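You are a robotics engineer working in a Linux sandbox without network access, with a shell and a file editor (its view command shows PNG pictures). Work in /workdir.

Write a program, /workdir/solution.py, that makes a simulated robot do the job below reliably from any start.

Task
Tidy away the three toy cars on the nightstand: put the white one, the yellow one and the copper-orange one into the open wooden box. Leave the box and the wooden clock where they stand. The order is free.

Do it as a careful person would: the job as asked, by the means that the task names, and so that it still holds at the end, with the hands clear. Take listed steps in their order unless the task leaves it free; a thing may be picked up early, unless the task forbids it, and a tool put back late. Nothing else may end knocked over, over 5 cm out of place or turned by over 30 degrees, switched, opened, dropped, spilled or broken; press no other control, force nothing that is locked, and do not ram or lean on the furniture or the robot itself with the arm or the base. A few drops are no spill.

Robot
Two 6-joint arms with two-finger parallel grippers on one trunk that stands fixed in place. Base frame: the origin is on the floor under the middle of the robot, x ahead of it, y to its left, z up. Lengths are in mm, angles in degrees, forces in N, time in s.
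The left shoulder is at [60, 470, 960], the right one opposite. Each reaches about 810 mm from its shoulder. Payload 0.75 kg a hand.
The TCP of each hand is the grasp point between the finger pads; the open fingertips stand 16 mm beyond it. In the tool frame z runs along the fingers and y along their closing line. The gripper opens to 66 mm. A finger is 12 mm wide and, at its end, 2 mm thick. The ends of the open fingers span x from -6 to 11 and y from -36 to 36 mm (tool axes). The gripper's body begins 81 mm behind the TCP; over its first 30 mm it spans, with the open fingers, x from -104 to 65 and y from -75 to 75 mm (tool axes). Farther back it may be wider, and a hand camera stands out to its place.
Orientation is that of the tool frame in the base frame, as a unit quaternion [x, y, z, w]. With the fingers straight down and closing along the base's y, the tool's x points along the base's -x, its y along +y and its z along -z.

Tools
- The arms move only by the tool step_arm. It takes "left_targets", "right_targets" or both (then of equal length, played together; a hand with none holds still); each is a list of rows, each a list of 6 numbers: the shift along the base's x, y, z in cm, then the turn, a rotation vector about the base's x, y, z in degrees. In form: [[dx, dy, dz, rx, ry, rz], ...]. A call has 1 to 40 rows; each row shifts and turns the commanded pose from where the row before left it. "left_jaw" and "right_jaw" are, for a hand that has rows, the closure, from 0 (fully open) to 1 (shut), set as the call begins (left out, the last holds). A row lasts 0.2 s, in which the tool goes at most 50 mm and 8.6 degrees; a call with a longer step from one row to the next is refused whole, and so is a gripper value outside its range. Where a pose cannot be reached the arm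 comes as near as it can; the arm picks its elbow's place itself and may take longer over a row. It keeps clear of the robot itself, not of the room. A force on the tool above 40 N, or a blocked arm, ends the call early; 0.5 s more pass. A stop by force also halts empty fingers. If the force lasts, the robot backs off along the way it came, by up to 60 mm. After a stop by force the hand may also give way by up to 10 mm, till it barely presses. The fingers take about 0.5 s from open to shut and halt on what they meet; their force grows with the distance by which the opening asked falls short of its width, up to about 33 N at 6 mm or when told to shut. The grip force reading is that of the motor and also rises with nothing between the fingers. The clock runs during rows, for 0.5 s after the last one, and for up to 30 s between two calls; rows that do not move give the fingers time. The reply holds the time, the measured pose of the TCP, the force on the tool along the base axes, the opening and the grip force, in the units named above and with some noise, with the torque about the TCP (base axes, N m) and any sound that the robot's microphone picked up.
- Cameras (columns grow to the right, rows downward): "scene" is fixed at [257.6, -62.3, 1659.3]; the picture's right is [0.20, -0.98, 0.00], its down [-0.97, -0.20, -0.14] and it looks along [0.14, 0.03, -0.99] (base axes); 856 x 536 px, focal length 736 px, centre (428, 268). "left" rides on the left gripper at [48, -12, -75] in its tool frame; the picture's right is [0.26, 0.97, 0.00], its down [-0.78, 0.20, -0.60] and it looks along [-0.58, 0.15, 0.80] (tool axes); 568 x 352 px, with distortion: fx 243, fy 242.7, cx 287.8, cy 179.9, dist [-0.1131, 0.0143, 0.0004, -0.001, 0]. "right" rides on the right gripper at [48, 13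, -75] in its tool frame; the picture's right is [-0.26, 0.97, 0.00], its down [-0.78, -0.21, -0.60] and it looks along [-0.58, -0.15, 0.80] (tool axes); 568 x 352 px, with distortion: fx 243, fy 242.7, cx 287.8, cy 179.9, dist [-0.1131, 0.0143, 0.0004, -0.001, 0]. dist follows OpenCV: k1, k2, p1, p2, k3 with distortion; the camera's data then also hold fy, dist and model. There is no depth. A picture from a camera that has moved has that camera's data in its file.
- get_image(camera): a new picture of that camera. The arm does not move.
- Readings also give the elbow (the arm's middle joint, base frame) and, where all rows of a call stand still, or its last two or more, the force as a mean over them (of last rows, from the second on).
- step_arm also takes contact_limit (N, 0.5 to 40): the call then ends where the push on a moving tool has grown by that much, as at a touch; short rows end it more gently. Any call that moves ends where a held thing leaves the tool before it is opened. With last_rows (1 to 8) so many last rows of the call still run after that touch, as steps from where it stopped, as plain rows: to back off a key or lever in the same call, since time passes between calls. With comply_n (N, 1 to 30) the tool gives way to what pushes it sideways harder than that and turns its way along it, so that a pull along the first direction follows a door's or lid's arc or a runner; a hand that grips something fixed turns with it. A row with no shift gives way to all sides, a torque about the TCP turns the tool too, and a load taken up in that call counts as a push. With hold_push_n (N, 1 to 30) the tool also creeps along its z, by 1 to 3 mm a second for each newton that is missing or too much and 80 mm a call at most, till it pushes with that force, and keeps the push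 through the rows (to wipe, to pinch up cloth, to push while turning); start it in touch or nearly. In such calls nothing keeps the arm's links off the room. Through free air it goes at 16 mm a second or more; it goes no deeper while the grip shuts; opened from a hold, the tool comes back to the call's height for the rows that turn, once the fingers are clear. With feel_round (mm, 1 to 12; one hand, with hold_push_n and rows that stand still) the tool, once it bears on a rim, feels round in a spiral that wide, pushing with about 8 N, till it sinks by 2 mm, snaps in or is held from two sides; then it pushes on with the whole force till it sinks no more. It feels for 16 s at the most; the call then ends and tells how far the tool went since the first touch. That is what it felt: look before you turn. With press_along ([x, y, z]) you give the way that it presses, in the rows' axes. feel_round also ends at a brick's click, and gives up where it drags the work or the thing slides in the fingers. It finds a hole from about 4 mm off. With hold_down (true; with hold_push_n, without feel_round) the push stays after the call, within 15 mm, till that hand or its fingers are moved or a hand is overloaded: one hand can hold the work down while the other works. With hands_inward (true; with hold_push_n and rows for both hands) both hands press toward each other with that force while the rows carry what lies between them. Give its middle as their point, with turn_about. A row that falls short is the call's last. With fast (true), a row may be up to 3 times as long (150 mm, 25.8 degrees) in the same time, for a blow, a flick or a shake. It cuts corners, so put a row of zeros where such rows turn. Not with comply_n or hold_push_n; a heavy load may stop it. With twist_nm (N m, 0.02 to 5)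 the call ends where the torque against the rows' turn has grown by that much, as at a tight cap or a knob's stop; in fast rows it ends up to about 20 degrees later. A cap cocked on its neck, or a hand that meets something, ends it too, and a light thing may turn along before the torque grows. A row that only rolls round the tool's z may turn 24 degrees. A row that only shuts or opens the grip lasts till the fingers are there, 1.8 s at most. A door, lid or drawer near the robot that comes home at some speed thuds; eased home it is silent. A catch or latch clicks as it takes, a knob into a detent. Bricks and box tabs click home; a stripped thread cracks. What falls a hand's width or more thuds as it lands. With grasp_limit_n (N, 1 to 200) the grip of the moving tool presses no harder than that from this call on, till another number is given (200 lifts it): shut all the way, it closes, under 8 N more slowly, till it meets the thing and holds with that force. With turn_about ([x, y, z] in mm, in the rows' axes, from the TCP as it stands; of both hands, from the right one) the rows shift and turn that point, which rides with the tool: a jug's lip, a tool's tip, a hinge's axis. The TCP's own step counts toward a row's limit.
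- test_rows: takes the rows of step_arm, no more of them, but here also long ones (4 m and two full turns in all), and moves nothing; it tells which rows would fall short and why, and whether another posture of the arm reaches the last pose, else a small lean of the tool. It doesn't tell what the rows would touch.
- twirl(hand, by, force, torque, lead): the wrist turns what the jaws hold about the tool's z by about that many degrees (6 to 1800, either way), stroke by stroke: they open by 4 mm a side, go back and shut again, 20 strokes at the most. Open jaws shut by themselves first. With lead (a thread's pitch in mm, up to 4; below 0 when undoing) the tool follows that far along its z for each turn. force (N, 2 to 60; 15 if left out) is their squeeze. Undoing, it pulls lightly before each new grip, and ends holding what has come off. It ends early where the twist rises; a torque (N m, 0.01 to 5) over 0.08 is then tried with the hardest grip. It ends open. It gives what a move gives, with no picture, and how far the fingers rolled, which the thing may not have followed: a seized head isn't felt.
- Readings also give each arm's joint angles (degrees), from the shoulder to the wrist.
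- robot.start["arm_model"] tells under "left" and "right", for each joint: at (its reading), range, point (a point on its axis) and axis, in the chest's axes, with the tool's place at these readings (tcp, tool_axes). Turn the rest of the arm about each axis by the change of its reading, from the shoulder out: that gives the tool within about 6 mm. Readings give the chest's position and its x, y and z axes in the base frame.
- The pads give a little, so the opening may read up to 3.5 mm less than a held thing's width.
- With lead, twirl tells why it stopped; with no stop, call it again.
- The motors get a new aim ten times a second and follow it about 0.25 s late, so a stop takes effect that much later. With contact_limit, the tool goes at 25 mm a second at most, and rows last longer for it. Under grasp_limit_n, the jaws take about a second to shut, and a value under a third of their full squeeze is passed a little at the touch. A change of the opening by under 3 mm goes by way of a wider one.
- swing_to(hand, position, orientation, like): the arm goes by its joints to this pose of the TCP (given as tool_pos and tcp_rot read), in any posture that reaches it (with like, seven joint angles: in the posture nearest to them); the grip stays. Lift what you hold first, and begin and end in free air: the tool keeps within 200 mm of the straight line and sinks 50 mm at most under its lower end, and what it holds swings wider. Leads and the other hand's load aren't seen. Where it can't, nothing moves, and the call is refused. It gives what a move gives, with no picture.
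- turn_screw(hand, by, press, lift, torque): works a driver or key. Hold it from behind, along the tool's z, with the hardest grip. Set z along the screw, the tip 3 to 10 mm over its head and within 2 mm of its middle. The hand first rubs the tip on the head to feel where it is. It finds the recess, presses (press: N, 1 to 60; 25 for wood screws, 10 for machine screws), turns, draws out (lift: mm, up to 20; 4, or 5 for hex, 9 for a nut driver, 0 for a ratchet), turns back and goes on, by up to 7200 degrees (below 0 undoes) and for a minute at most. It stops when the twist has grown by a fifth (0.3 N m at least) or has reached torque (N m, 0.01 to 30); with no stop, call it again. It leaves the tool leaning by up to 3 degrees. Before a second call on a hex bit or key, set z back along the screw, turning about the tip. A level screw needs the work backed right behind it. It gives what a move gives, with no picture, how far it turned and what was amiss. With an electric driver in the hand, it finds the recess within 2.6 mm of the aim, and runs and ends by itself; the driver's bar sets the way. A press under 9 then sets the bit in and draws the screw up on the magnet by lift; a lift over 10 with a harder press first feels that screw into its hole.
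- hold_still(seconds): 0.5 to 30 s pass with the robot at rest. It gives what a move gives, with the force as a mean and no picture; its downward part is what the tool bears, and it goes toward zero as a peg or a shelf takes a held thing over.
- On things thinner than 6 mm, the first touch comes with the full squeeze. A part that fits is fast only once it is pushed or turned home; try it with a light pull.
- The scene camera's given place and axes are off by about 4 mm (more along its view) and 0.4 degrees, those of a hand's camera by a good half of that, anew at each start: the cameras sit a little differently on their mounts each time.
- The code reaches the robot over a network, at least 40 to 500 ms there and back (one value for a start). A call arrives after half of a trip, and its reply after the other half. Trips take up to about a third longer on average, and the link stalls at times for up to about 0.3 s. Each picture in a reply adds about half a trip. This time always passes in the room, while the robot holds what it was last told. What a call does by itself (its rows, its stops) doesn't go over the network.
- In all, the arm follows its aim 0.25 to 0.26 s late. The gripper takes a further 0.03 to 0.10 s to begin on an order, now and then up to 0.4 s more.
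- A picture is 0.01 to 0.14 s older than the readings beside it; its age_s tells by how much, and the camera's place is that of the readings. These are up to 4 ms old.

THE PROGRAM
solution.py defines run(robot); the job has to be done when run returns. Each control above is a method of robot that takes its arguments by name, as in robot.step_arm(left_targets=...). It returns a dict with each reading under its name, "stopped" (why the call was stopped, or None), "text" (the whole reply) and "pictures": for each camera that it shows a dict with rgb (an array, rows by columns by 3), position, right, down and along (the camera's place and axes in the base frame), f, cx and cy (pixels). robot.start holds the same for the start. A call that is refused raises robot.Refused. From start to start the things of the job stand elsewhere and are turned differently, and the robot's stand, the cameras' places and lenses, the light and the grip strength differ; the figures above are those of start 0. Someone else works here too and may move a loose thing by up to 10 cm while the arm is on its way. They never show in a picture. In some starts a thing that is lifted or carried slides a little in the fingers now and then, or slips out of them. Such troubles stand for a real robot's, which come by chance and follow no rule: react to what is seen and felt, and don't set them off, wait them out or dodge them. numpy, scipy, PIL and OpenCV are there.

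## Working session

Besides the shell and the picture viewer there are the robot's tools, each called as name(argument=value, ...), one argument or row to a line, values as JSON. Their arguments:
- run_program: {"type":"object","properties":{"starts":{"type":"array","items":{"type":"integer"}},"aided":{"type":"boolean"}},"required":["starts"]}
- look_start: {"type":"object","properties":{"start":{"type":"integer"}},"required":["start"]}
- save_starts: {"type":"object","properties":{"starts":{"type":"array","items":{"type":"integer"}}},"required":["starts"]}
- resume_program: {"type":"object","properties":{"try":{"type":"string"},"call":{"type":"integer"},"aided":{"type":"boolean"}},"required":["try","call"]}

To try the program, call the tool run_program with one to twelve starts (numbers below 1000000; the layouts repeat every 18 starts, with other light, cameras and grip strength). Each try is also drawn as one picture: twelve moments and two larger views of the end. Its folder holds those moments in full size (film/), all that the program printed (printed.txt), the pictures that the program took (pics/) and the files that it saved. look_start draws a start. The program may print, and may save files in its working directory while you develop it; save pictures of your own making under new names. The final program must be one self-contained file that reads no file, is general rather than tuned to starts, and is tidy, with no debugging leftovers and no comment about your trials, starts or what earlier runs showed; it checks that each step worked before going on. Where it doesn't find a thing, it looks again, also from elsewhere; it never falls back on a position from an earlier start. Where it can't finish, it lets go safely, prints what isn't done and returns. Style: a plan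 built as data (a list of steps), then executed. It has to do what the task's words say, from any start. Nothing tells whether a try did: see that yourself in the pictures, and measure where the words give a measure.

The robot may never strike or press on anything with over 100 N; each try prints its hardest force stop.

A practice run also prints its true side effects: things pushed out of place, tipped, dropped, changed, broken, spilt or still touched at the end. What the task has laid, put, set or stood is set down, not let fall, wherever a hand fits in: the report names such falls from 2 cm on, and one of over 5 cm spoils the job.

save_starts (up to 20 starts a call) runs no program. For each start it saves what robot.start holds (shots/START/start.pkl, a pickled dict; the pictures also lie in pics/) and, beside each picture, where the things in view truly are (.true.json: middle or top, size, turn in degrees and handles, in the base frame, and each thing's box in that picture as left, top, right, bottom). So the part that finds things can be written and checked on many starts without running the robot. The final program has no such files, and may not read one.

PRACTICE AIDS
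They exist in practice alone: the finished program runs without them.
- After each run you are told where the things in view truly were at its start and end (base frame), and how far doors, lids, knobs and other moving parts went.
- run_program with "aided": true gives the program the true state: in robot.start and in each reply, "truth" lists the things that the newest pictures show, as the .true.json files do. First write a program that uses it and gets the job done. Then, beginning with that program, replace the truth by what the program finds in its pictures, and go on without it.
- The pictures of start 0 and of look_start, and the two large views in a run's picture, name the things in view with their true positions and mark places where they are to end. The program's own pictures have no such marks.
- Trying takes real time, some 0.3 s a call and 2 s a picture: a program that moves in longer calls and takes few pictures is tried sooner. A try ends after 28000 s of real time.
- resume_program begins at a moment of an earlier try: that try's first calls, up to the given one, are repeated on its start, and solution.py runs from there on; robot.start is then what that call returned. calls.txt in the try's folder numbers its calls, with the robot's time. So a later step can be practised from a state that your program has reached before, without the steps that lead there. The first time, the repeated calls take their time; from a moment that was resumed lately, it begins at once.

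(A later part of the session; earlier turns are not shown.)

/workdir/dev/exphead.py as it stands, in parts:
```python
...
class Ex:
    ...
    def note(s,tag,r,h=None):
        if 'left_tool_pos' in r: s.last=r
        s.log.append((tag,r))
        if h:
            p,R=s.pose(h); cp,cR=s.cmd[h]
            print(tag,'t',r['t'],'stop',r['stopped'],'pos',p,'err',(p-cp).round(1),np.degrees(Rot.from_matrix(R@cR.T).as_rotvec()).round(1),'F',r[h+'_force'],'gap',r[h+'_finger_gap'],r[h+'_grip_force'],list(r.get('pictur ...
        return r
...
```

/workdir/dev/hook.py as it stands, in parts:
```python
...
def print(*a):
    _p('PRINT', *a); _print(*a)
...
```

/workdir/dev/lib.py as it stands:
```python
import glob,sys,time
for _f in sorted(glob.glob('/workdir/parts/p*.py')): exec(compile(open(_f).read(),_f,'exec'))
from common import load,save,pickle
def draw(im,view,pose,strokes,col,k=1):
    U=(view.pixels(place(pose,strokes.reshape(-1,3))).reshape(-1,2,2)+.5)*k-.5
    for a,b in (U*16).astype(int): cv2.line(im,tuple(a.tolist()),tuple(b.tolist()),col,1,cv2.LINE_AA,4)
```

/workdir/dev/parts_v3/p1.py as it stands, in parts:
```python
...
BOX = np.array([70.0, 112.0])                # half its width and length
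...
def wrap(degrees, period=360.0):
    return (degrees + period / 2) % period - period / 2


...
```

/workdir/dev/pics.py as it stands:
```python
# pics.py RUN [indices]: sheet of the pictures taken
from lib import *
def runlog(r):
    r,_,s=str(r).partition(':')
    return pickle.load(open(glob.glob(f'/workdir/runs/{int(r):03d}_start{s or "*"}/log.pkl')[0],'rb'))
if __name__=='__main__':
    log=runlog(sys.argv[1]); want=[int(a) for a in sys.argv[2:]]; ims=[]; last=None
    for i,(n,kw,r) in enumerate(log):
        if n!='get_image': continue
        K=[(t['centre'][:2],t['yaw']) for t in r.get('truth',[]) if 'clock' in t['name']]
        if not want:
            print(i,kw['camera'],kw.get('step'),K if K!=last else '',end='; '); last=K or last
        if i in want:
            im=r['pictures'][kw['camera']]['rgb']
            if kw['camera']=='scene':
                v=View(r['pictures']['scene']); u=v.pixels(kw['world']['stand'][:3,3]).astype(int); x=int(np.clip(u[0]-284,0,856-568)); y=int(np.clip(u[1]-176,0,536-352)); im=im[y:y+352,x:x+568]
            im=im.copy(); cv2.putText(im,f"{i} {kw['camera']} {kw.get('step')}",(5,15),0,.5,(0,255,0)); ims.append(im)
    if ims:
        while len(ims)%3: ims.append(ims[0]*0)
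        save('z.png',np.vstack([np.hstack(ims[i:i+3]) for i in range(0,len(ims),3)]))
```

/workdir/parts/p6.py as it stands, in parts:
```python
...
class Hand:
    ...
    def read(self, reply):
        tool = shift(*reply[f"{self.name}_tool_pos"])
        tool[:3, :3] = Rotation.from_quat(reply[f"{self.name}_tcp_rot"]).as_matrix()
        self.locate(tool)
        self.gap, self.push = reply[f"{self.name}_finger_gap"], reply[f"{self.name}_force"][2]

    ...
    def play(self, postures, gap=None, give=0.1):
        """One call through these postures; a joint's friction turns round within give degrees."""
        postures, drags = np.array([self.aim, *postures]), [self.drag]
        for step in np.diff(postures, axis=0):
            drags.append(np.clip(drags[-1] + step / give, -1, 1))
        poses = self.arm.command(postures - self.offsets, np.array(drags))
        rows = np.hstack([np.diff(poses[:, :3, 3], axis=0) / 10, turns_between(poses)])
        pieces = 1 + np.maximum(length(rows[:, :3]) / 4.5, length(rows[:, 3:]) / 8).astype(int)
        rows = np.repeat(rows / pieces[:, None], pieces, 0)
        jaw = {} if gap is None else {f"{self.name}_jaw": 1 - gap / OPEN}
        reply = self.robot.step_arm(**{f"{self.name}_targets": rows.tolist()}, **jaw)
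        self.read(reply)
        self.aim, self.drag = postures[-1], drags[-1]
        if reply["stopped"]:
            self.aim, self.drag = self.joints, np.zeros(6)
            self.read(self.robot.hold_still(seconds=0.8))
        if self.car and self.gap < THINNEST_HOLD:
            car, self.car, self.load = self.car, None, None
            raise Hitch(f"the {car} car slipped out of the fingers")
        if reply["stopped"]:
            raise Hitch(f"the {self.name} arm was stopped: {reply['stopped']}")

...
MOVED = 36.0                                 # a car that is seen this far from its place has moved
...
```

```bash
cd /workdir && cat > dev/tr.sh <<'E'
#!/bin/bash
grep -v "   off\|   gap\|\] [a-z_]*$\| clock \| route . ok.*peak 0\.[0-2]\|cal drift" /workdir/runs/$1/trace.txt | sed 's/ *[0-9]*r\]/]/' | cut -c1-${2:-150}
E
chmod +x dev/tr.sh; dev/tr.sh 009_start27
```

```text
[  1    0s]  room (458,280,-0|1) err(-1,4|46) stand (491,237,691|45) 0.25
[  1    0s]  route l ok L6 B999 K131 C999 o67 J7 peak 0.56 to [ 291.  511. 1027.]
[  7   22s]  room (458,282,-0|0) err(-1,6|45) stand (491,237,691|45) 0.25
[  8   22s]  box (440,205,691|101) err(1,3|-0) 0.39
[  8   22s]  cars r0 w (255,361,701|-140) err(1,4|1) 0.64; y (592,73,701|-152) err(4,3|0) 0.79; c (413,413,701|-148) err(2,4|-0) 0.67;
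[  8   22s] MOVE white left cost 0.54 tilt -20->-25 grip (257,362,708|-140) rest (399,220,709|-163) BOX
[ 12   45s]  cars r0 w (255,359,701|-139) err(1,2|2) 0.79;
[ 12   45s]  sighted (255,361,703|-140) err(1,4|1) in tool [ 4.8 -0.8 65.3]
[ 14   50s]  cars r0 w (255,362,701|-140) err(1,5|1) 0.74;
[ 14   50s]  sighted (255,361,703|-140) err(1,4|1) in tool [-1.6 -1.  30.3]
[ 14   50s] grip gripz 710.5 restz 718.5 tilt -20->-25 cost 0.48
[ 21   57s]    touch True z 707.8731947339704 steps [3.2 3.  3.4 1.3 0.1] Fz [  7.   6.   9.   8.  16. -10.]
[ 27   73s]   load 0.80 moved [-1.2 -0.4  3. ] pitch 2 err(-3,2|0)
[ 27   73s]  sighted box {'loose': True} (434,205,691|101) err(-5,3|-0) rim 0.21 n 126 moved [-6.  0.  0.] tilt [ 1.9 -0.6]
[ 27   73s]  sighted box {'loose': False} (440,204,691|101) err(1,2|-0) rim 0.21 n 121 moved [-0. -0.  0.] tilt [0. 0.]
[ 28   82s] set_down gripz 710.5 restz 719.7 tilt -20->-18 cost 0.53
[ 37   95s]    touch True z 719.1473793691976 steps [ 2.4  3.   3.   2.5 -0.1 -0.1] Fz [ 6.  7.  8.  7.  8. 14. -3.]
[ 42  103s]  cars r0 w (380,216,709|16) err(1,2|-1) 0.66;
[ 42  103s]  sighted (380,217,710|17) err(1,3|-0) in tool [-56.2 -24.9  70.2]
[ 42  103s]   PLACED wanted [24. 56.] error [2.5 1. ] yaw 0
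[ 47  118s]  box (442,201,691|101) err(2,2|0) 0.39
[ 47  118s]  cars r0 w (379,216,709|17) err(0,2|0) 0.82; y (592,73,701|-151) err(4,3|1) 0.79; c (413,413,701|-148) err(2,4|0) 0.67;
[ 47  118s] MOVE copper left cost 0.60 tilt 10->13 grip (414,414,710|31) rest (399,174,709|18) BOX
[ 53  142s]  cars r0 c (412,411,701|-147) err(1,2|1) 0.78;
[ 53  142s]  sighted (412,412,701|-148) err(1,3|0) in tool [-0.4  0.3 70.3]
[ 55  147s]  cars r0 c (412,411,701|-148) err(1,2|0) 0.77;
[ 55  147s]  sighted (412,411,701|-148) err(1,2|-0) in tool [ 0.4  0.1 33.6]
[ 55  147s] grip gripz 710.0 restz 717.8 tilt 10->13 cost 0.45
[ 62  155s]    touch True z 710.9721751722632 steps [ 2.6  3.7  0.5  0.1 -0.1] Fz [ 7.  7.  6. 13. 21. -4.]
[ 69  171s]   load 0.66 moved [-2.7  0.8 -2.1] pitch 1 err(4,3|-1)
[ 69  171s]  sighted box {'loose': True} (444,204,692|101) err(4,5|0) rim 0.23 n 105 moved [2. 2. 1.] tilt [-0.  -0.1]
[ 69  171s]  sighted box {'loose': False} (443,203,691|102) err(3,4|1) rim 0.23 n 105 moved [1. 2. 0.] tilt [0. 0.]
[ 69  171s]  route l ok L10 B19 K175 C61 o84 J4 peak 0.45 to [392. 173. 802.]
[ 70  182s] set_down gripz 710.0 restz 716.9 tilt 10->15 cost 0.47
[ 70  182s]  route l ok L10 B12 K164 C9 o98 J10 peak 0.45 to [392. 173. 734.]
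[ 80  195s]    touch True z 719.1922731093996 steps [ 2.4  3.6  3.2  0.9  2.   0.5 -0.1] Fz [ 7.  6.  6.  7. 10. 11. 14. -2.]
[ 82  199s]  route l ok L10 B7 K162 C14 o85 J11 peak 0.45 to [392. 174. 802.]
[ 85  205s]  cars r0 c (394,172,709|-3) err(2,4|1) 0.50;
[ 85  205s]  sighted (394,172,709|-3) err(2,4|1) in tool [29.8  8.6 88.1]
[ 85  205s]   PLACED wanted [-19.  56.] error [-1.3 -3.4] yaw -1
[ 85  205s]  route l ok L10 B19 K175 C59 o44 J4 peak 0.46 to [ 293.  510. 1027.]
[ 89  217s]  box (442,201,691|101) err(2,3|0) 0.39
[ 89  217s]  cars r0 w (379,215,709|17) err(0,2|0) 0.80; y (592,73,701|-152) err(4,3|0) 0.79; c (392,170,709|-2) err(-0,2|2) 0.46;
[ 89  217s] MOVE yellow left cost 1.32 tilt 40->40 grip (574,66,707|178) rest (473,216,709|24) BOX
[ 95  242s]  cars r0 y (592,75,701|-152) err(4,5|0) 0.86;
[ 95  242s]  sighted (592,75,701|-152) err(4,5|0) in tool [-8.9  9.9 77.3]
[ 95  242s]  route l ok L29 B19 K120 C4 o134 J5 peak 0.35 to [559.  68. 726.]
[ 97  248s]  cars r0 y (592,75,701|-152) err(4,5|0) 0.86;
[ 97  248s]  sighted (592,75,701|-152) err(4,5|0) in tool [-9.3  8.3 40.9]
[ 97  248s] grip gripz 707.2 restz 715.3 tilt 40->40 cost 0.25
[105  257s]    touch True z 708.1395679859031 steps [ 2.4  2.8  1.7  1.7  0.8 -1.8] Fz [10.  9.  9. 11. 11. 13. -4.]
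[110  267s]   load 0.17 moved [-6.2  0.5  5.1] pitch 16 err(35,19|-11)
[110  267s]  sighted box {'loose': True} (446,197,685|103) err(22,-53|2) rim 0.02 n 113 moved [ 4. -3. -6.] tilt [ 0.3 -1.5]
[110  267s] PRINT Trouble: the box is not where it should be
[114  277s]   load 0.34 moved [-9.   0.8  4.4] pitch 9 err(35,3|-10)
[114  277s] set_down gripz 707.2 restz 707.2 tilt 40->40 cost 0.00
[118  284s]    touch True z 718.1002137180612 steps [1.7 0.5] Fz [10. 11. -3.]
[118  284s] PRINT Trouble: the yellow car did not come to stand where it should
[121  290s]   load 0.19 moved [3.9 1.2 1.8] pitch 12 err(35,4|-11)
[121  290s] set_down gripz 707.2 restz 707.2 tilt 40->40 cost 0.00
[125  296s]    touch True z 717.6889862665341 steps [0.5 0.2] Fz [ 8. 11. -3.]
[125  296s] PRINT Trouble: the yellow car did not come to stand where it should
[141  312s]    touch True z 716.593601253159 steps [2.4 2.3 4.  2.8 3.1 2.9 2.6 2.6 2.9 3.8 2.5 0.3 0.5 0.5] Fz [ 6.  6.  7.  8.  7.  8.  8.  8.  9.  
[148  330s]  box (425,253,691|102) err(1,3|1) 0.35
[148  330s]  cars r0 w (363,267,709|18) err(0,2|1) 0.79; y (518,66,701|8) err(2,3|1) 0.70; c (376,223,709|-1) err(0,3|2) 0.45;
[148  330s] MOVE yellow left cost 0.45 tilt 40->35 grip (513,66,707|-180) rest (445,266,709|14) BOX
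[154  356s]  cars r0 y (500,111,701|-146) err(-49,-12|31) 0.46;
[154  356s] PRINT Trouble: the yellow car is not where it should be
[161  374s]  box (425,253,691|102) err(1,3|1) 0.35
[161  374s]  cars r0 w (363,267,709|18) err(0,2|1) 0.79; y (552,127,701|3) err(3,4|0) 0.72; c (376,223,709|-1) err(0,3|2) 0.45;
[161  374s] MOVE yellow left cost 0.70 tilt 40->38 grip (547,126,707|-162) rest (446,257,709|10) BOX
[167  398s]  cars r0 y (555,128,701|5) err(6,5|2) 0.61;
[167  398s]  sighted (555,128,702|5) err(6,5|2) in tool [-2.2 -0.6 69. ]
[169  406s]  cars r0 y (551,127,701|7) err(2,4|4) 0.58;
[169  406s]  sighted (551,127,701|7) err(2,4|4) in tool [ 2.9  0.2 30.9]
[169  406s] grip gripz 707.2 restz 715.9 tilt 40->38 cost 0.29
[177  416s]    touch True z 708.1527647145712 steps [ 3.3  2.4  2.6  0.5  0.5 -0.6] Fz [ 6.  9.  9.  8. 10. 14. -4.]
[182  428s]   load 0.42 moved [ 9.5 -2.2 -2.9] pitch -6 err(6,0|-1)
[182  428s]  sighted box {'loose': True} (429,252,691|102) err(5,2|1) rim 0.26 n 100 moved [ 3. -1. -0.] tilt [ 0.7 -0.2]
[182  428s]  sighted box {'loose': False} (425,252,691|102) err(1,2|1) rim 0.26 n 99 moved [-0. -1.  0.] tilt [0. 0.]
[183  438s] set_down gripz 707.2 restz 717.4 tilt 40->36 cost 0.28
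[191  448s]    touch True z 718.3479056089723 steps [ 3.1  2.2  3.8  1.5  0.3 -0.2] Fz [ 8.  8.  8.  9.  9. 14. -4.]
[198  465s]  box (426,252,691|102) err(1,3|1) 0.34
[198  465s]  cars r0 w (364,266,709|18) err(1,2|1) 0.80; y (453,266,709|-170) err(1,5|-2) 0.63; c (376,222,709|-1) err(0,3|2) 0.46;
[198  465s] MOVE None
[198  465s] PRINT All three cars are in the box.
```

View /workdir/runs/009_start27/film.png

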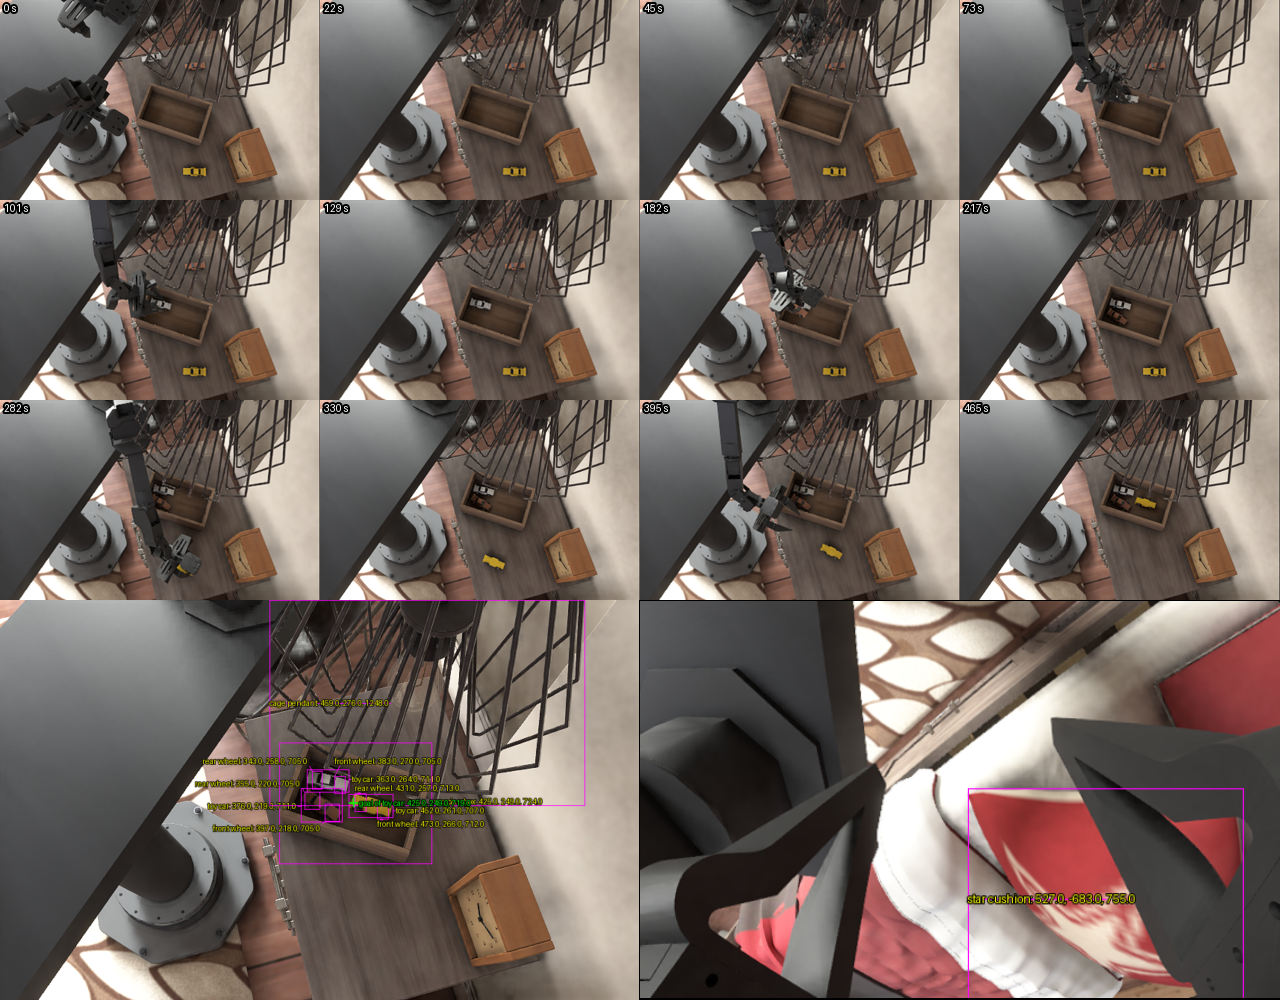

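```bash
cd /workdir/dev && export OMP_NUM_THREADS=1 OPENBLAS_NUM_THREADS=1 && python pics.py 9:27 95 97 110 114 121 148 154 161 182; python - <<'E'
from pics import *
log=runlog('9:27')
for i in range(89,149):
    n,kw,r=log[i]; T=r.get('truth') or []
    B=[(t['centre'],t['yaw']) for t in T if 'box' in t['name']]; C=[(t['centre'],t['yaw'],t['tilt']) for t in T if 'toy' in t['name'] and t['centre'][0]>430]
    if n=='get_image' or 89<i<112: print(i,kw['step'],n[:4],r.get('left_tool_pos'),r.get('left_force'),r.get('left_finger_gap'),B,C)
E
```

```text
89 look get_ None None None [([440.0, 198.0, 724.0], 101.0)] [([588.0, 70.0, 703.0], -152.0, 0)]
90 reach step [293.2, 507.6, 1029.5] [-0.8, 0.9, -2.0] 49.6 [([440.0, 198.0, 724.0], 101.0)] [([588.0, 70.0, 703.0], -152.0, 0)]
91 reach step [296.6, 539.1, 859.2] [1.8, -0.1, 8.2] 49.6 [([440.0, 198.0, 724.0], 101.0)] [([588.0, 70.0, 703.0], -152.0, 0)]
92 reach step [347.4, 394.4, 796.3] [-4.3, 5.5, 6.4] 49.6 [([440.0, 198.0, 724.0], 101.0)] [([588.0, 70.0, 703.0], -152.0, 0)]
93 reach step [393.2, 101.3, 813.7] [-5.0, 12.3, 5.9] 49.6 [([440.0, 198.0, 724.0], 101.0)] [([588.0, 70.0, 703.0], -152.0, 0)]
94 reach step [530.6, 66.4, 754.7] [-11.7, 13.5, 7.4] 49.6 [([440.0, 198.0, 724.0], 101.0)] [([588.0, 70.0, 703.0], -152.0, 0)]
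95 choose_grip get_ None None None [([440.0, 198.0, 724.0], 101.0)] [([588.0, 70.0, 703.0], -152.0, 0)]
96 close_in step [553.8, 66.6, 726.9] [-11.2, 10.3, 6.8] 49.6 [([440.0, 198.0, 724.0], 101.0)] [([588.0, 70.0, 703.0], -152.0, 0)]
97 close_in get_ None None None [([440.0, 198.0, 724.0], 101.0)] [([588.0, 70.0, 703.0], -152.0, 0)]
98 grip step [561.1, 66.7, 715.4] [-13.0, 12.2, 8.5] 49.6 [([440.0, 198.0, 724.0], 101.0)] [([588.0, 70.0, 703.0], -152.0, 0)]
99 grip step [563.9, 66.9, 713.5] [-14.5, 14.6, 9.5] 49.6 [([440.0, 198.0, 724.0], 101.0)] [([588.0, 70.0, 703.0], -152.0, 0)]
100 grip step [565.9, 66.9, 712.0] [-13.5, 14.4, 8.8] 49.6 [([440.0, 198.0, 724.0], 101.0)] [([588.0, 70.0, 703.0], -152.0, 0)]
101 grip step [568.0, 67.3, 710.1] [-14.3, 13.7, 9.1] 49.6 [([440.0, 198.0, 724.0], 101.0)] [([588.0, 70.0, 703.0], -152.0, 0)]
102 grip step [569.5, 65.9, 709.2] [-14.5, 13.9, 10.8] 49.6 [([440.0, 198.0, 724.0], 101.0)] [([588.0, 70.0, 703.0], -152.0, 0)]
103 grip step [571.6, 63.9, 708.8] [-17.6, 16.1, 10.9] 49.6 [([440.0, 198.0, 724.0], 101.0)] [([588.0, 70.0, 703.0], -152.0, 0)]
104 grip step [573.0, 62.7, 708.9] [-17.3, 16.3, 12.7] 49.4 [([440.0, 198.0, 724.0], 101.0)] [([588.0, 70.0, 703.0], -152.0, 0)]
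105 grip step [570.4, 66.0, 709.0] [18.7, -18.3, -4.5] 50.0 [([440.0, 198.0, 724.0], 101.0)] [([588.0, 70.0, 703.0], -152.0, 0)]
106 grip step [567.3, 64.6, 708.9] [2.0, -1.9, 1.3] 29.4 [([440.0, 198.0, 724.0], 101.0)] [([594.0, 65.0, 703.0], -171.0, 1)]
107 lift step [569.0, 64.8, 729.0] [16.1, -17.2, -13.6] 29.4 [([440.0, 198.0, 724.0], 101.0)] [([596.0, 66.0, 714.0], -171.0, 26)]
108 carry step [456.7, 78.8, 798.3] [9.4, -14.6, -10.8] 29.4 [([440.0, 198.0, 724.0], 101.0)] [([467.0, 87.0, 770.0], -62.0, 97)]
109 carry step [464.0, 214.1, 799.6] [9.1, -11.8, -9.5] 29.4 [([424.0, 250.0, 724.0], 101.0)] [([457.0, 205.0, 774.0], 35.0, 154)]
110 choose_place get_ None None None [([424.0, 250.0, 724.0], 101.0)] [([457.0, 205.0, 774.0], 35.0, 154)]
111 draw_back step [463.4, 213.2, 800.3] [-1.2, 0.2, -8.2] 29.4 [([424.0, 250.0, 724.0], 101.0)] [([457.0, 204.0, 774.0], 35.0, 153)]
114 check_load get_ None None None [([424.0, 250.0, 724.0], 101.0)] [([529.0, 65.0, 721.0], 8.0, 125)]
121 check_load get_ None None None [([424.0, 250.0, 724.0], 101.0)] [([515.0, 64.0, 735.0], 9.0, 179)]
148 look get_ None None None [([424.0, 250.0, 724.0], 101.0)] [([516.0, 63.0, 699.0], 7.0, 178)]
```

View /workdir/dev/z.png

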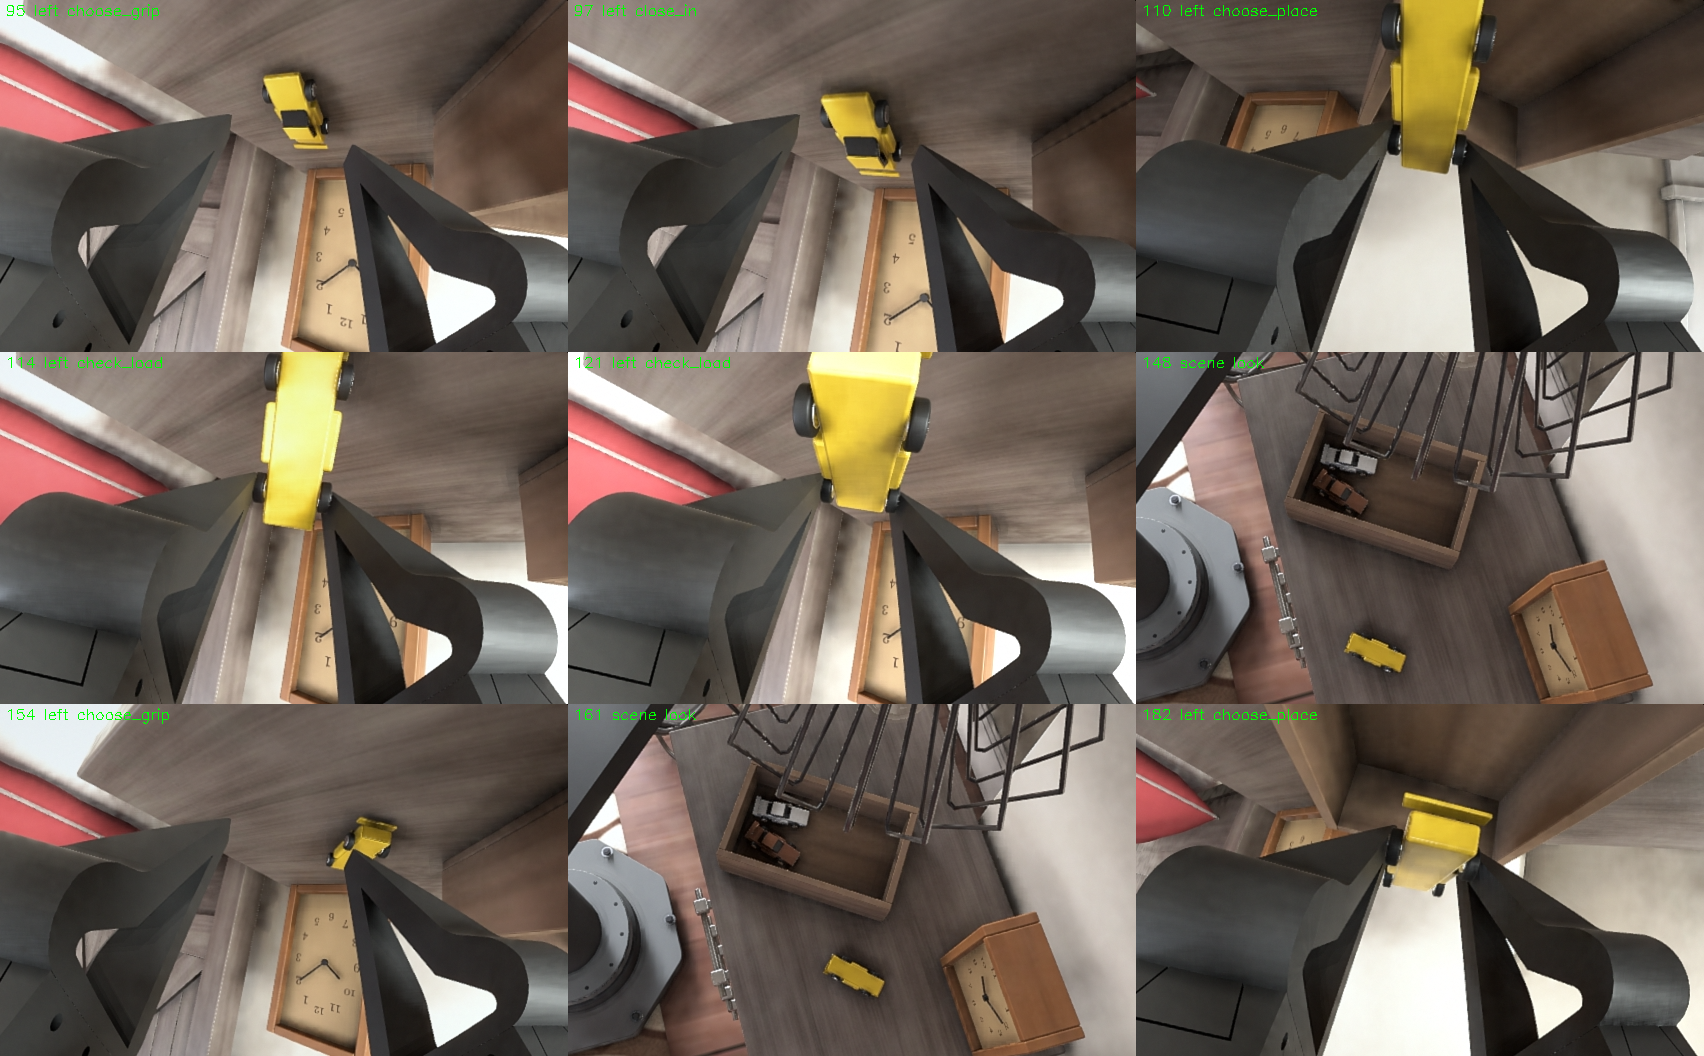

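```bash
cd /workdir/dev && export OMP_NUM_THREADS=1 OPENBLAS_NUM_THREADS=1 && cat > tgaps.py <<'E'
from pics import *
import os
def runs(args):
    if args: return args
    return [f"{int(d.split('/')[-2][:3])}:{d.split('/')[-2].split('start')[1]}" for d in sorted(glob.glob('/workdir/runs/*/log.pkl')) if int(d.split('/')[-2][:3])>=7]
if __name__=='__main__':
  for R in runs(sys.argv[1:]):
    log=runlog(R); lastB=None; lastC=None
    for i,(n,kw,r) in enumerate(log):
        T=r.get('truth') or []
        if n=='step_arm' and kw['step']=='grip' and (kw.get('left_jaw')==1 or kw.get('right_jaw')==1):
            h='left' if 'left_jaw' in kw else 'right'; p=np.array(r[h+'_tool_pos'])
            near=lambda T:min([t for t in T if 'toy' in t['name']],key=lambda t:np.hypot(*(p[:2]-t['centre'][:2])),default=None)
            a,b,c=near(log[i-1][2].get('truth') or []),near(T),near(log[i+1][2].get('truth') or [])
            z=Rotation.from_quat(r[h+'_tcp_rot']).as_matrix()
            print(R,i,h[0],'gap',r[h+'_finger_gap'],'->',log[i+2][2].get(h+'_finger_gap'),'F',r[h+'_grip_force'],'tilt',round(np.degrees(np.arcsin(z[2,0]))),'car moved',a and b and (np.subtract(b['centre'],a['centre']),wrap(b['yaw']-a['yaw'])),'tilt after lift',c and c['tilt'])
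        for t in T:
            if 'box' in t['name']:
                if lastB and (np.hypot(*np.subtract(t['centre'],lastB['centre'])[:2])>1.5 or abs(t['yaw']-lastB['yaw'])>1): print('   BOX MOVED',R,i,kw.get('step'),np.subtract(t['centre'],lastB['centre']),t['yaw']-lastB['yaw'])
                lastB=t
E
python tgaps.py; python - <<'E'
from pics import *
log=runlog('9:27')
for i in range(140,162):
    n,kw,r=log[i]; T=r.get('truth') or []
    C=[(t['centre'],t['yaw'],t['tilt']) for t in T if 'toy' in t['name'] and t['centre'][0]>430]
    print(i,kw['step'],n[:4],r.get('left_tool_pos'),r.get('left_force'),r.get('left_finger_gap'),C)
E
```

```text
7:0 23 r gap 26.6 -> 26.5 F 33.0 tilt 20 car moved (array([3., 2., 1.]), -16.0) tilt after lift 3
7:0 62 r gap 26.9 -> 26.6 F 32.6 tilt 10 car moved (array([1., 0., 0.]), -4.0) tilt after lift 1
7:0 100 l gap 26.3 -> 26.4 F 33.0 tilt -10 car moved (array([-1.,  0.,  0.]), 1.0) tilt after lift 0
7:0 134 r gap 26.3 -> 26.3 F 33.0 tilt 20 car moved (array([-1.,  1.,  0.]), 1.0) tilt after lift 1
7:13 22 r gap 26.4 -> 26.4 F 33.0 tilt 30 car moved (array([ 3., -2.,  0.]), -6.0) tilt after lift 1
7:13 60 r gap 26.7 -> 26.3 F 33.3 tilt 0 car moved (array([4., 2., 0.]), 0.0) tilt after lift 5
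7:13 96 r gap 31.0 -> 38.4 F 1.7 tilt -30 car moved (array([-1., -2.,  0.]), 0.0) tilt after lift 0
7:13 114 r gap 26.7 -> 26.7 F 32.8 tilt -40 car moved (array([0., 0., 0.]), -16.0) tilt after lift 0
7:13 149 l gap 26.6 -> 26.4 F 32.6 tilt -20 car moved (array([-4., -4.,  0.]), 0.0) tilt after lift 1
7:13 184 r gap 26.6 -> 0.0 F 32.4 tilt 1 car moved (array([1., 1., 0.]), 0.0) tilt after lift 0
7:13 205 r gap 26.1 -> 26.1 F 32.7 tilt 0 car moved (array([3., 1., 0.]), 0.0) tilt after lift 2
7:13 250 r gap 26.5 -> 26.4 F 32.8 tilt -30 car moved (array([3., 0., 0.]), 0.0) tilt after lift 0
   BOX MOVED 7:13 263 let_go [ 0. -2.  0.] 0.0
   BOX MOVED 7:13 264 let_go [-1. -2.  0.] -1.0
8:7 28 r gap 26.1 -> 26.1 F 28.6 tilt 21 car moved (array([-1.,  0.,  0.]), 0.0) tilt after lift 1
8:7 75 l gap 26.5 -> 26.5 F 29.1 tilt 21 car moved (array([-4., -2.,  0.]), 0.0) tilt after lift 1
8:7 116 r gap 26.6 -> 26.6 F 29.2 tilt -29 car moved (array([ 2., -1.,  0.]), 6.0) tilt after lift 1
8:7 159 r gap 31.8 -> 31.7 F 29.0 tilt -40 car moved (array([ 0., -2.,  0.]), 3.0) tilt after lift 0
8:9 66 l gap 26.5 -> 26.5 F 32.9 tilt -21 car moved (array([-2.,  3.,  1.]), 1.0) tilt after lift 4
8:9 117 l gap 26.7 -> 26.4 F 32.0 tilt 29 car moved (array([-4., -4.,  0.]), -9.0) tilt after lift 3
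   BOX MOVED 8:9 137 let_go [ 1. -3.  0.] 1.0
9:12 22 r gap 26.4 -> 26.4 F 31.8 tilt 19 car moved (array([0., 1., 0.]), 0.0) tilt after lift 1
9:12 60 l gap 26.8 -> 26.8 F 32.0 tilt 2 car moved (array([0., 3., 0.]), 0.0) tilt after lift 0
9:12 95 r gap 26.5 -> 26.5 F 32.3 tilt 13 car moved (array([1., 0., 0.]), 0.0) tilt after lift 1
9:12 147 l gap 20.2 -> 20.1 F 32.1 tilt -39 car moved (array([47.,  9., -3.]), -35.0) tilt after lift 8
9:12 184 r gap 33.1 -> 33.1 F 32.0 tilt -18 car moved (array([-2., -2.,  1.]), 3.0) tilt after lift 0
9:15 25 l gap 26.6 -> 26.6 F 32.5 tilt 32 car moved (array([-2.,  3.,  0.]), 0.0) tilt after lift 0
9:15 59 r gap 26.4 -> 26.4 F 32.5 tilt 20 car moved (array([ 0., -1.,  0.]), 0.0) tilt after lift 0
9:15 94 l gap 27.1 -> 27.1 F 32.9 tilt -20 car moved (array([4., 0., 0.]), -17.0) tilt after lift 2
9:15 131 r gap 26.4 -> 26.4 F 33.3 tilt -29 car moved (array([-1.,  3.,  0.]), 1.0) tilt after lift 0
9:16 24 r gap 26.9 -> 26.9 F 25.0 tilt 19 car moved (array([-4.,  3.,  0.]), -10.0) tilt after lift 1
9:16 62 r gap 26.3 -> 26.3 F 25.3 tilt -3 car moved (array([1., 0., 0.]), 0.0) tilt after lift 0
9:16 103 l gap 26.6 -> 26.7 F 24.7 tilt 19 car moved (array([-2.,  1.,  0.]), -8.0) tilt after lift 1
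9:16 126 l gap 26.5 -> 26.6 F 25.0 tilt 30 car moved (array([0., 1., 0.]), 0.0) tilt after lift 0
9:16 164 r gap 26.8 -> 26.4 F 25.4 tilt 20 car moved (array([-1.,  0.,  0.]), 1.0) tilt after lift 1
9:27 22 l gap 26.6 -> 26.6 F 28.7 tilt 21 car moved (array([-3.,  3.,  0.]), -1.0) tilt after lift 0
   BOX MOVED 9:27 38 let_go [ 1. -3.  0.] 0.0
9:27 63 l gap 26.6 -> 26.6 F 29.1 tilt -10 car moved (array([0., 1., 0.]), 0.0) tilt after lift 1
9:27 106 l gap 29.4 -> 29.4 F 29.6 tilt -40 car moved (array([ 6., -5.,  0.]), -19.0) tilt after lift 26
   BOX MOVED 9:27 109 carry [-16.  52.   0.] 0.0
9:27 178 l gap 26.8 -> 26.8 F 29.3 tilt -40 car moved (array([3., 1., 0.]), 18.0) tilt after lift 178
140 lower step [532.3, 69.6, 717.8] [-11.0, 11.4, 11.3] 29.2 [([517.0, 64.0, 699.0], 9.0, 179)]
141 lower step [532.1, 69.8, 717.3] [8.9, -11.5, -3.8] 29.2 [([516.0, 64.0, 699.0], 10.0, 179)]
142 let_go step [532.0, 69.9, 717.3] [0.3, 0.0, -0.5] 39.3 [([516.0, 63.0, 699.0], 7.0, 178)]
143 let_go step [532.2, 71.0, 737.8] [12.1, -14.4, -12.3] 39.3 [([516.0, 63.0, 699.0], 7.0, 178)]
144 park step [385.2, 126.5, 823.1] [5.1, -11.8, -9.2] 39.3 [([516.0, 63.0, 699.0], 7.0, 178)]
145 park step [323.1, 473.4, 836.5] [7.8, -5.5, -11.5] 39.3 [([516.0, 63.0, 699.0], 7.0, 178)]
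146 park step [267.9, 539.3, 877.3] [1.2, -0.6, -11.6] 39.3 [([516.0, 63.0, 699.0], 7.0, 178)]
147 park step [292.4, 506.5, 1028.2] [4.1, -0.7, -5.7] 39.3 [([516.0, 63.0, 699.0], 7.0, 178)]
148 look get_ None None None [([516.0, 63.0, 699.0], 7.0, 178)]
149 reach step [292.6, 507.4, 1030.9] [-0.7, -0.2, -1.7] 50.2 [([516.0, 63.0, 699.0], 7.0, 178)]
150 reach step [259.2, 550.5, 893.8] [0.1, 0.0, 6.9] 50.2 [([516.0, 63.0, 699.0], 7.0, 178)]
151 reach step [303.4, 513.2, 854.2] [-6.5, 2.9, 6.8] 50.2 [([516.0, 63.0, 699.0], 7.0, 178)]
152 reach step [375.8, 248.3, 821.0] [-3.9, 8.5, 6.2] 50.2 [([516.0, 63.0, 699.0], 7.0, 178)]
153 reach step [470.0, 66.8, 754.0] [-9.1, 10.8, 6.8] 50.2 [([549.0, 123.0, 699.0], 3.0, 178)]
154 choose_grip get_ None None None [([549.0, 123.0, 699.0], 3.0, 178)]
155 draw_back step [470.4, 66.4, 753.9] [-8.0, 9.4, 6.0] 50.2 [([549.0, 123.0, 699.0], 3.0, 178)]
156 draw_back step [470.5, 66.3, 753.9] [-6.6, 8.2, 5.4] 50.2 [([549.0, 123.0, 699.0], 3.0, 178)]
157 park step [374.4, 249.5, 820.9] [3.9, -10.1, -11.5] 50.2 [([549.0, 123.0, 699.0], 3.0, 178)]
158 park step [305.2, 510.9, 851.9] [6.7, -4.4, -10.6] 50.2 [([549.0, 123.0, 699.0], 3.0, 178)]
159 park step [262.1, 547.2, 890.6] [3.1, 0.1, -9.6] 50.2 [([549.0, 123.0, 699.0], 3.0, 178)]
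160 park step [292.4, 507.0, 1026.8] [3.5, -0.8, -8.2] 50.2 [([549.0, 123.0, 699.0], 3.0, 178)]
161 look get_ None None None [([549.0, 123.0, 699.0], 3.0, 178)]
```

```bash
cd /workdir && sed -n '/choose_place/,/confirm/p' runs/009_start27/trace.txt | head -24 | cut -c1-150; dev/tr.sh 009_start12 140 | sed -n '/MOVE/,$p' | grep -v "cars r0 . ([^;]*;$" | tail -62
```

```text
[ 26   73s  155r] choose_place
[ 27   73s  158r]   load 0.80 moved [-1.2 -0.4  3. ] pitch 2 err(-3,2|0)
[ 27   73s  160r]  sighted box {'loose': True} (434,205,691|101) err(-5,3|-0) rim 0.21 n 126 moved [-6.  0.  0.] tilt [ 1.9 -0.6]
[ 27   73s  161r]   cal drift [ 3. -2.] [ 0.1  0.1  0.   1.3  0.4 -0.5] [0. 0. 0. 0. 0. 0.] rms [0.3 0.4 0.4]
[ 27   73s  163r]  sighted box {'loose': False} (440,204,691|101) err(1,2|-0) rim 0.21 n 121 moved [-0. -0.  0.] tilt [0. 0.]
[ 27   73s  173r]  route l ok L77 B33 K198 C168 o31 J17 peak 0.02 to [380. 215. 805.]
[ 28   82s  185r]    off [-0.1  0.5 -0.6] [ 0.1  0.   0.   0.  -0.1  0.2] gap 26.6
[ 28   82s  185r] set_down gripz 710.5 restz 719.7 tilt -20->-18 cost 0.53
[ 28   82s  188r]  route l ok L36 B11 K195 C146 o30 J17 peak 0.17 to [380. 215. 733.]
[ 30   89s  198r]    off [-0.1 -0.8  0.4] [-0.2 -0.1  0.2  0.3 -0.3 -0.5] gap 26.6
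[ 37   95s  208r]    touch True z 719.1473793691976 steps [ 2.4  3.   3.   2.5 -0.1 -0.1] Fz [ 6.  7.  8.  7.  8. 14. -3.]
[ 37   95s  208r] let_go
[ 38   96s  211r]    gap 39.0 -> 39.2
[ 39   98s  212r]    off [ 1.8 -1.4  0.4] [ 0.   0.2 -0.5 -0.   0.2 -0.1] gap 39.5
[ 39   98s  213r]  route l ok L37 B13 K206 C142 o30 J17 peak 0.17 to [380. 216. 804.]
[ 41  103s  219r]    off [-0.3  0.9  0.1] [ 0.  -0.1  0.  -0.6  0.   0.6] gap 39.5
[ 41  103s  219r] confirm
[ 68  171s  320r] choose_place
[ 69  171s  323r]   load 0.66 moved [-2.7  0.8 -2.1] pitch 1 err(4,3|-1)
[ 69  171s  324r]  sighted box {'loose': True} (444,204,692|101) err(4,5|0) rim 0.23 n 105 moved [2. 2. 1.] tilt [-0.  -0.1]
[ 69  171s  325r]   cal drift [ 2. -1.] [ 0.1  0.4 -0.3  1.2  0.3 -1.4] [0. 0. 0. 0. 0. 0.] rms [0.5 0.6 0.7 0.6 0.9 0.5]
[ 69  171s  326r]  sighted box {'loose': False} (443,203,691|102) err(3,4|1) rim 0.23 n 105 moved [1. 2. 0.] tilt [0. 0.]
[ 69  171s  335r]  route l ok L10 B19 K175 C61 o84 J4 peak 0.45 to [392. 173. 802.]
[ 70  182s  346r]    off [-0.3  0.6 -0.1] [ 0.1 -0.1  0.2 -0.1 -0.2  0.2] gap 26.6
[ 44  104s]  cars r0 w (383,80,701|-14) err(-7,0|1) 0.70; y (420,-49,709|177) err(-6,2|3) 0.60; c (486,51,701|-154) err(-6,0|-0) 0.53;
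[ 44  104s] MOVE white left cost 0.64 tilt 0->0 grip (383,80,707|166) rest (306,39,701|-40) relay
[ 48  122s]  sighted (383,80,700|-14) err(-7,0|1) in tool [ 3.   9.3 69. ]
[ 52  128s]  sighted (383,81,701|-15) err(-7,1|0) in tool [-0.6  1.4 30.3]
[ 52  128s] grip gripz 707.1 restz 707.0 tilt 0->0 cost 0.63
[ 59  136s]    touch True z 708.8552752429794 steps [ 2.   2.4  0.4  0.1 -0.1] Fz [ 5.  6.  7. 10. 14. -3.]
[ 63  142s]   load 0.56 moved [-1.1  1.   0.7] pitch 1 err(-9,3|1)
[ 63  142s] set_down gripz 707.1 restz 707.0 tilt 0->0 cost 0.63
[ 72  152s]    touch True z 708.4520186656359 steps [4.3 2.8 0.2 0.1 0.1] Fz [ 5.  5.  7. 10. 11.  3.]
[ 76  157s]  sighted (305,37,701|-39) err(-8,0|2) in tool [ 0.7 -2.2 68. ]
[ 79  164s]  box (449,-84,691|77) err(-6,1|1) 0.26
[ 79  164s]  cars r0 w (307,38,701|-41) err(-6,1|0) 0.75; y (420,-49,709|176) err(-6,2|2) 0.60; c (486,51,701|-154) err(-6,0|0) 0.53;
[ 79  164s] MOVE white right cost 0.47 tilt -10->-22 grip (308,37,708|139) rest (409,-100,709|147) BOX
[ 84  189s]  sighted (307,39,701|-42) err(-6,2|-1) in tool [10.1  3.7 65.2]
[ 86  194s]  sighted (307,39,702|-41) err(-6,2|-0) in tool [ 3.2 -0.  30. ]
[ 86  194s] grip gripz 708.9 restz 718.6 tilt -10->-22 cost 0.35
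[ 94  202s]    touch True z 709.0974390379273 steps [ 2.9  2.3  3.1 -0.3  0.6 -0. ] Fz [ 6.  6.  5.  7. 11. 14. -2.]
[101  216s]   load 0.81 moved [ 0.9 -0.1 -0.2] pitch 2 err(-3,0|-2)
[101  216s]  sighted box {'loose': True} (450,-85,692|76) err(-5,0|0) rim 0.23 n 109 moved [ 1. -1.  1.] tilt [0.2 0.5]
[101  216s]  sighted box {'loose': False} (449,-84,691|76) err(-6,1|0) rim 0.23 n 110 moved [-0. -0.  0.] tilt [0. 0.]
[102  228s] set_down gripz 708.9 restz 716.8 tilt -10->-20 cost 0.41
[111  239s]    touch True z 721.6544711763702 steps [4.1 3.5 2.9 2.2 0.2 0. ] Fz [4. 5. 6. 6. 7. 9. 0.]
[114  243s]  route r ok L18 B7 K199 C12 o52 J16 peak 0.43 to [404. -97. 804.]
[116  248s]  sighted (409,-99,710|148) err(-5,-0|0) in tool [-32.8  21.4  85.1]
[116  248s]   PLACED wanted [-23.  36.] error [ 2.  -0.2] yaw 2
[120  259s]  box (448,-86,691|77) err(-6,1|-0) 0.27
[120  259s]  cars r0 w (409,-98,709|149) err(-5,1|1) 0.75; y (420,-51,709|177) err(-5,2|2) 0.61; c (486,51,701|-154) err(-6,0|0) 0.53;
[120  259s] MOVE copper left cost 0.69 tilt 10->10 grip (485,52,710|-160) rest (306,39,701|-40) relay
[124  279s]  sighted (486,51,701|-153) err(-6,-0|1) in tool [-0.2 -0.3 72.6]
[126  284s]  cars r90 c (550,52,701|44) err(-48,-23|17) 0.41;
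[126  284s]  cars r180 c (548,50,701|45) err(-50,-25|18) 0.35;
[126  284s]  cars r270 c (460,98,701|-7) err(-138,23|-34) 0.28;
[126  284s]   FAINT -0.00
[126  284s] PRINT Trouble: the copper car is not where it should be
[131  300s]  box (448,-86,691|77) err(-6,1|-0) 0.27
[131  300s]  cars r0 w (409,-98,709|149) err(-5,1|1) 0.75; y (420,-51,709|177) err(-5,2|2) 0.60; c (592,75,701|-153) err(-7,0|-0) 0.57;
[131  300s] MOVE copper left cost 1.22 tilt 40->40 grip (587,76,710|-178) rest (306,39,701|-80) relay
[135  319s]  sighted (593,76,701|-153) err(-6,1|-0) in tool [-0.4  4.1 70.4]
[137  324s]  sighted (593,76,701|-153) err(-6,1|-0) in tool [ 0.8  0.2 34. ]
[137  324s] grip gripz 709.4 restz 707.1 tilt 40->40 cost 0.74
[146  334s]    touch True z 707.0134060525822 steps [ 2.2  2.6  3.5  3.3  0.7  1.4 -1. ] Fz [ 9.  9.  8.  8.  9. 10. 14. -6.]
[148  341s]  route l ok L94 B30 K259 C90 o9 J3 peak 0.50 to [299.  82. 753.]
[152  352s]   load 0.47 moved [-23.7   0.7  -0.9] pitch -9 err(-2,20|8)
[152  352s] set_down gripz 709.4 restz 707.1 tilt 40->40 cost 0.74
[162  364s]    touch True z 707.9351450073787 steps [ 3.3  2.5  2.6  2.5  2.8  0.3 -0.2 -0.1] Fz [ 8.  9.  9. 10. 10. 10. 11. 16. -7.]
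[166  370s]  sighted (310,1,700|96) err(-3,8|2) in tool [-32.1  -1.1  93.9]
[169  377s]  box (448,-86,691|77) err(-6,1|-0) 0.27
[169  377s]  cars r0 w (409,-98,709|149) err(-5,1|1) 0.75; y (420,-51,709|177) err(-5,2|2) 0.60; c (307,-8,701|95) err(-6,-1|1) 0.59;
[169  377s] MOVE copper right cost 0.75 tilt 20->36 grip (306,-6,708|125) rest (503,-91,709|-8) BOX
[175  402s]  sighted (309,-8,701|94) err(-4,-1|0) in tool [ 0.5  1.7 64.6]
[177  408s]  sighted (308,-8,700|94) err(-5,-1|-0) in tool [-0.1 -2.5 33.6]
[177  408s] grip gripz 707.2 restz 716.2 tilt 20->36 cost 0.20
[183  415s]    touch True z 712.2696051075462 steps [ 2.8  0.2 -0.  -0.1] Fz [ 4.  6.  9. 12.  2.]
[188  426s]   load 0.48 moved [11.1 -2.3  1.4] pitch -24 err(-15,7|34)
[188  426s]  sighted box {'loose': True} (447,-80,693|75) err(-7,7|-2) rim 0.21 n 88 moved [-1.  6.  2.] tilt [ 2.2 -0.4]
[188  426s]  sighted box {'loose': False} (447,-86,691|77) err(-7,1|0) rim 0.19 n 86 moved [-1.  0.  0.] tilt [0. 0.]
[189  436s] set_down gripz 707.2 restz 715.8 tilt 20->37 cost 0.15
[195  446s]    touch True z 725.4502651083677 steps [1.9 0.4 0.4] Fz [ 6.  7.  8. -0.]
[205  466s]  box (448,-86,691|77) err(-6,1|-0) 0.26
[205  466s]  cars r0 w (409,-98,709|149) err(-5,1|1) 0.75; y (420,-51,709|176) err(-5,2|1) 0.60; c (507,-93,709|149) err(-6,1|-1) 0.47;
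[205  466s] MOVE None
[205  466s] PRINT All three cars are in the box.
```

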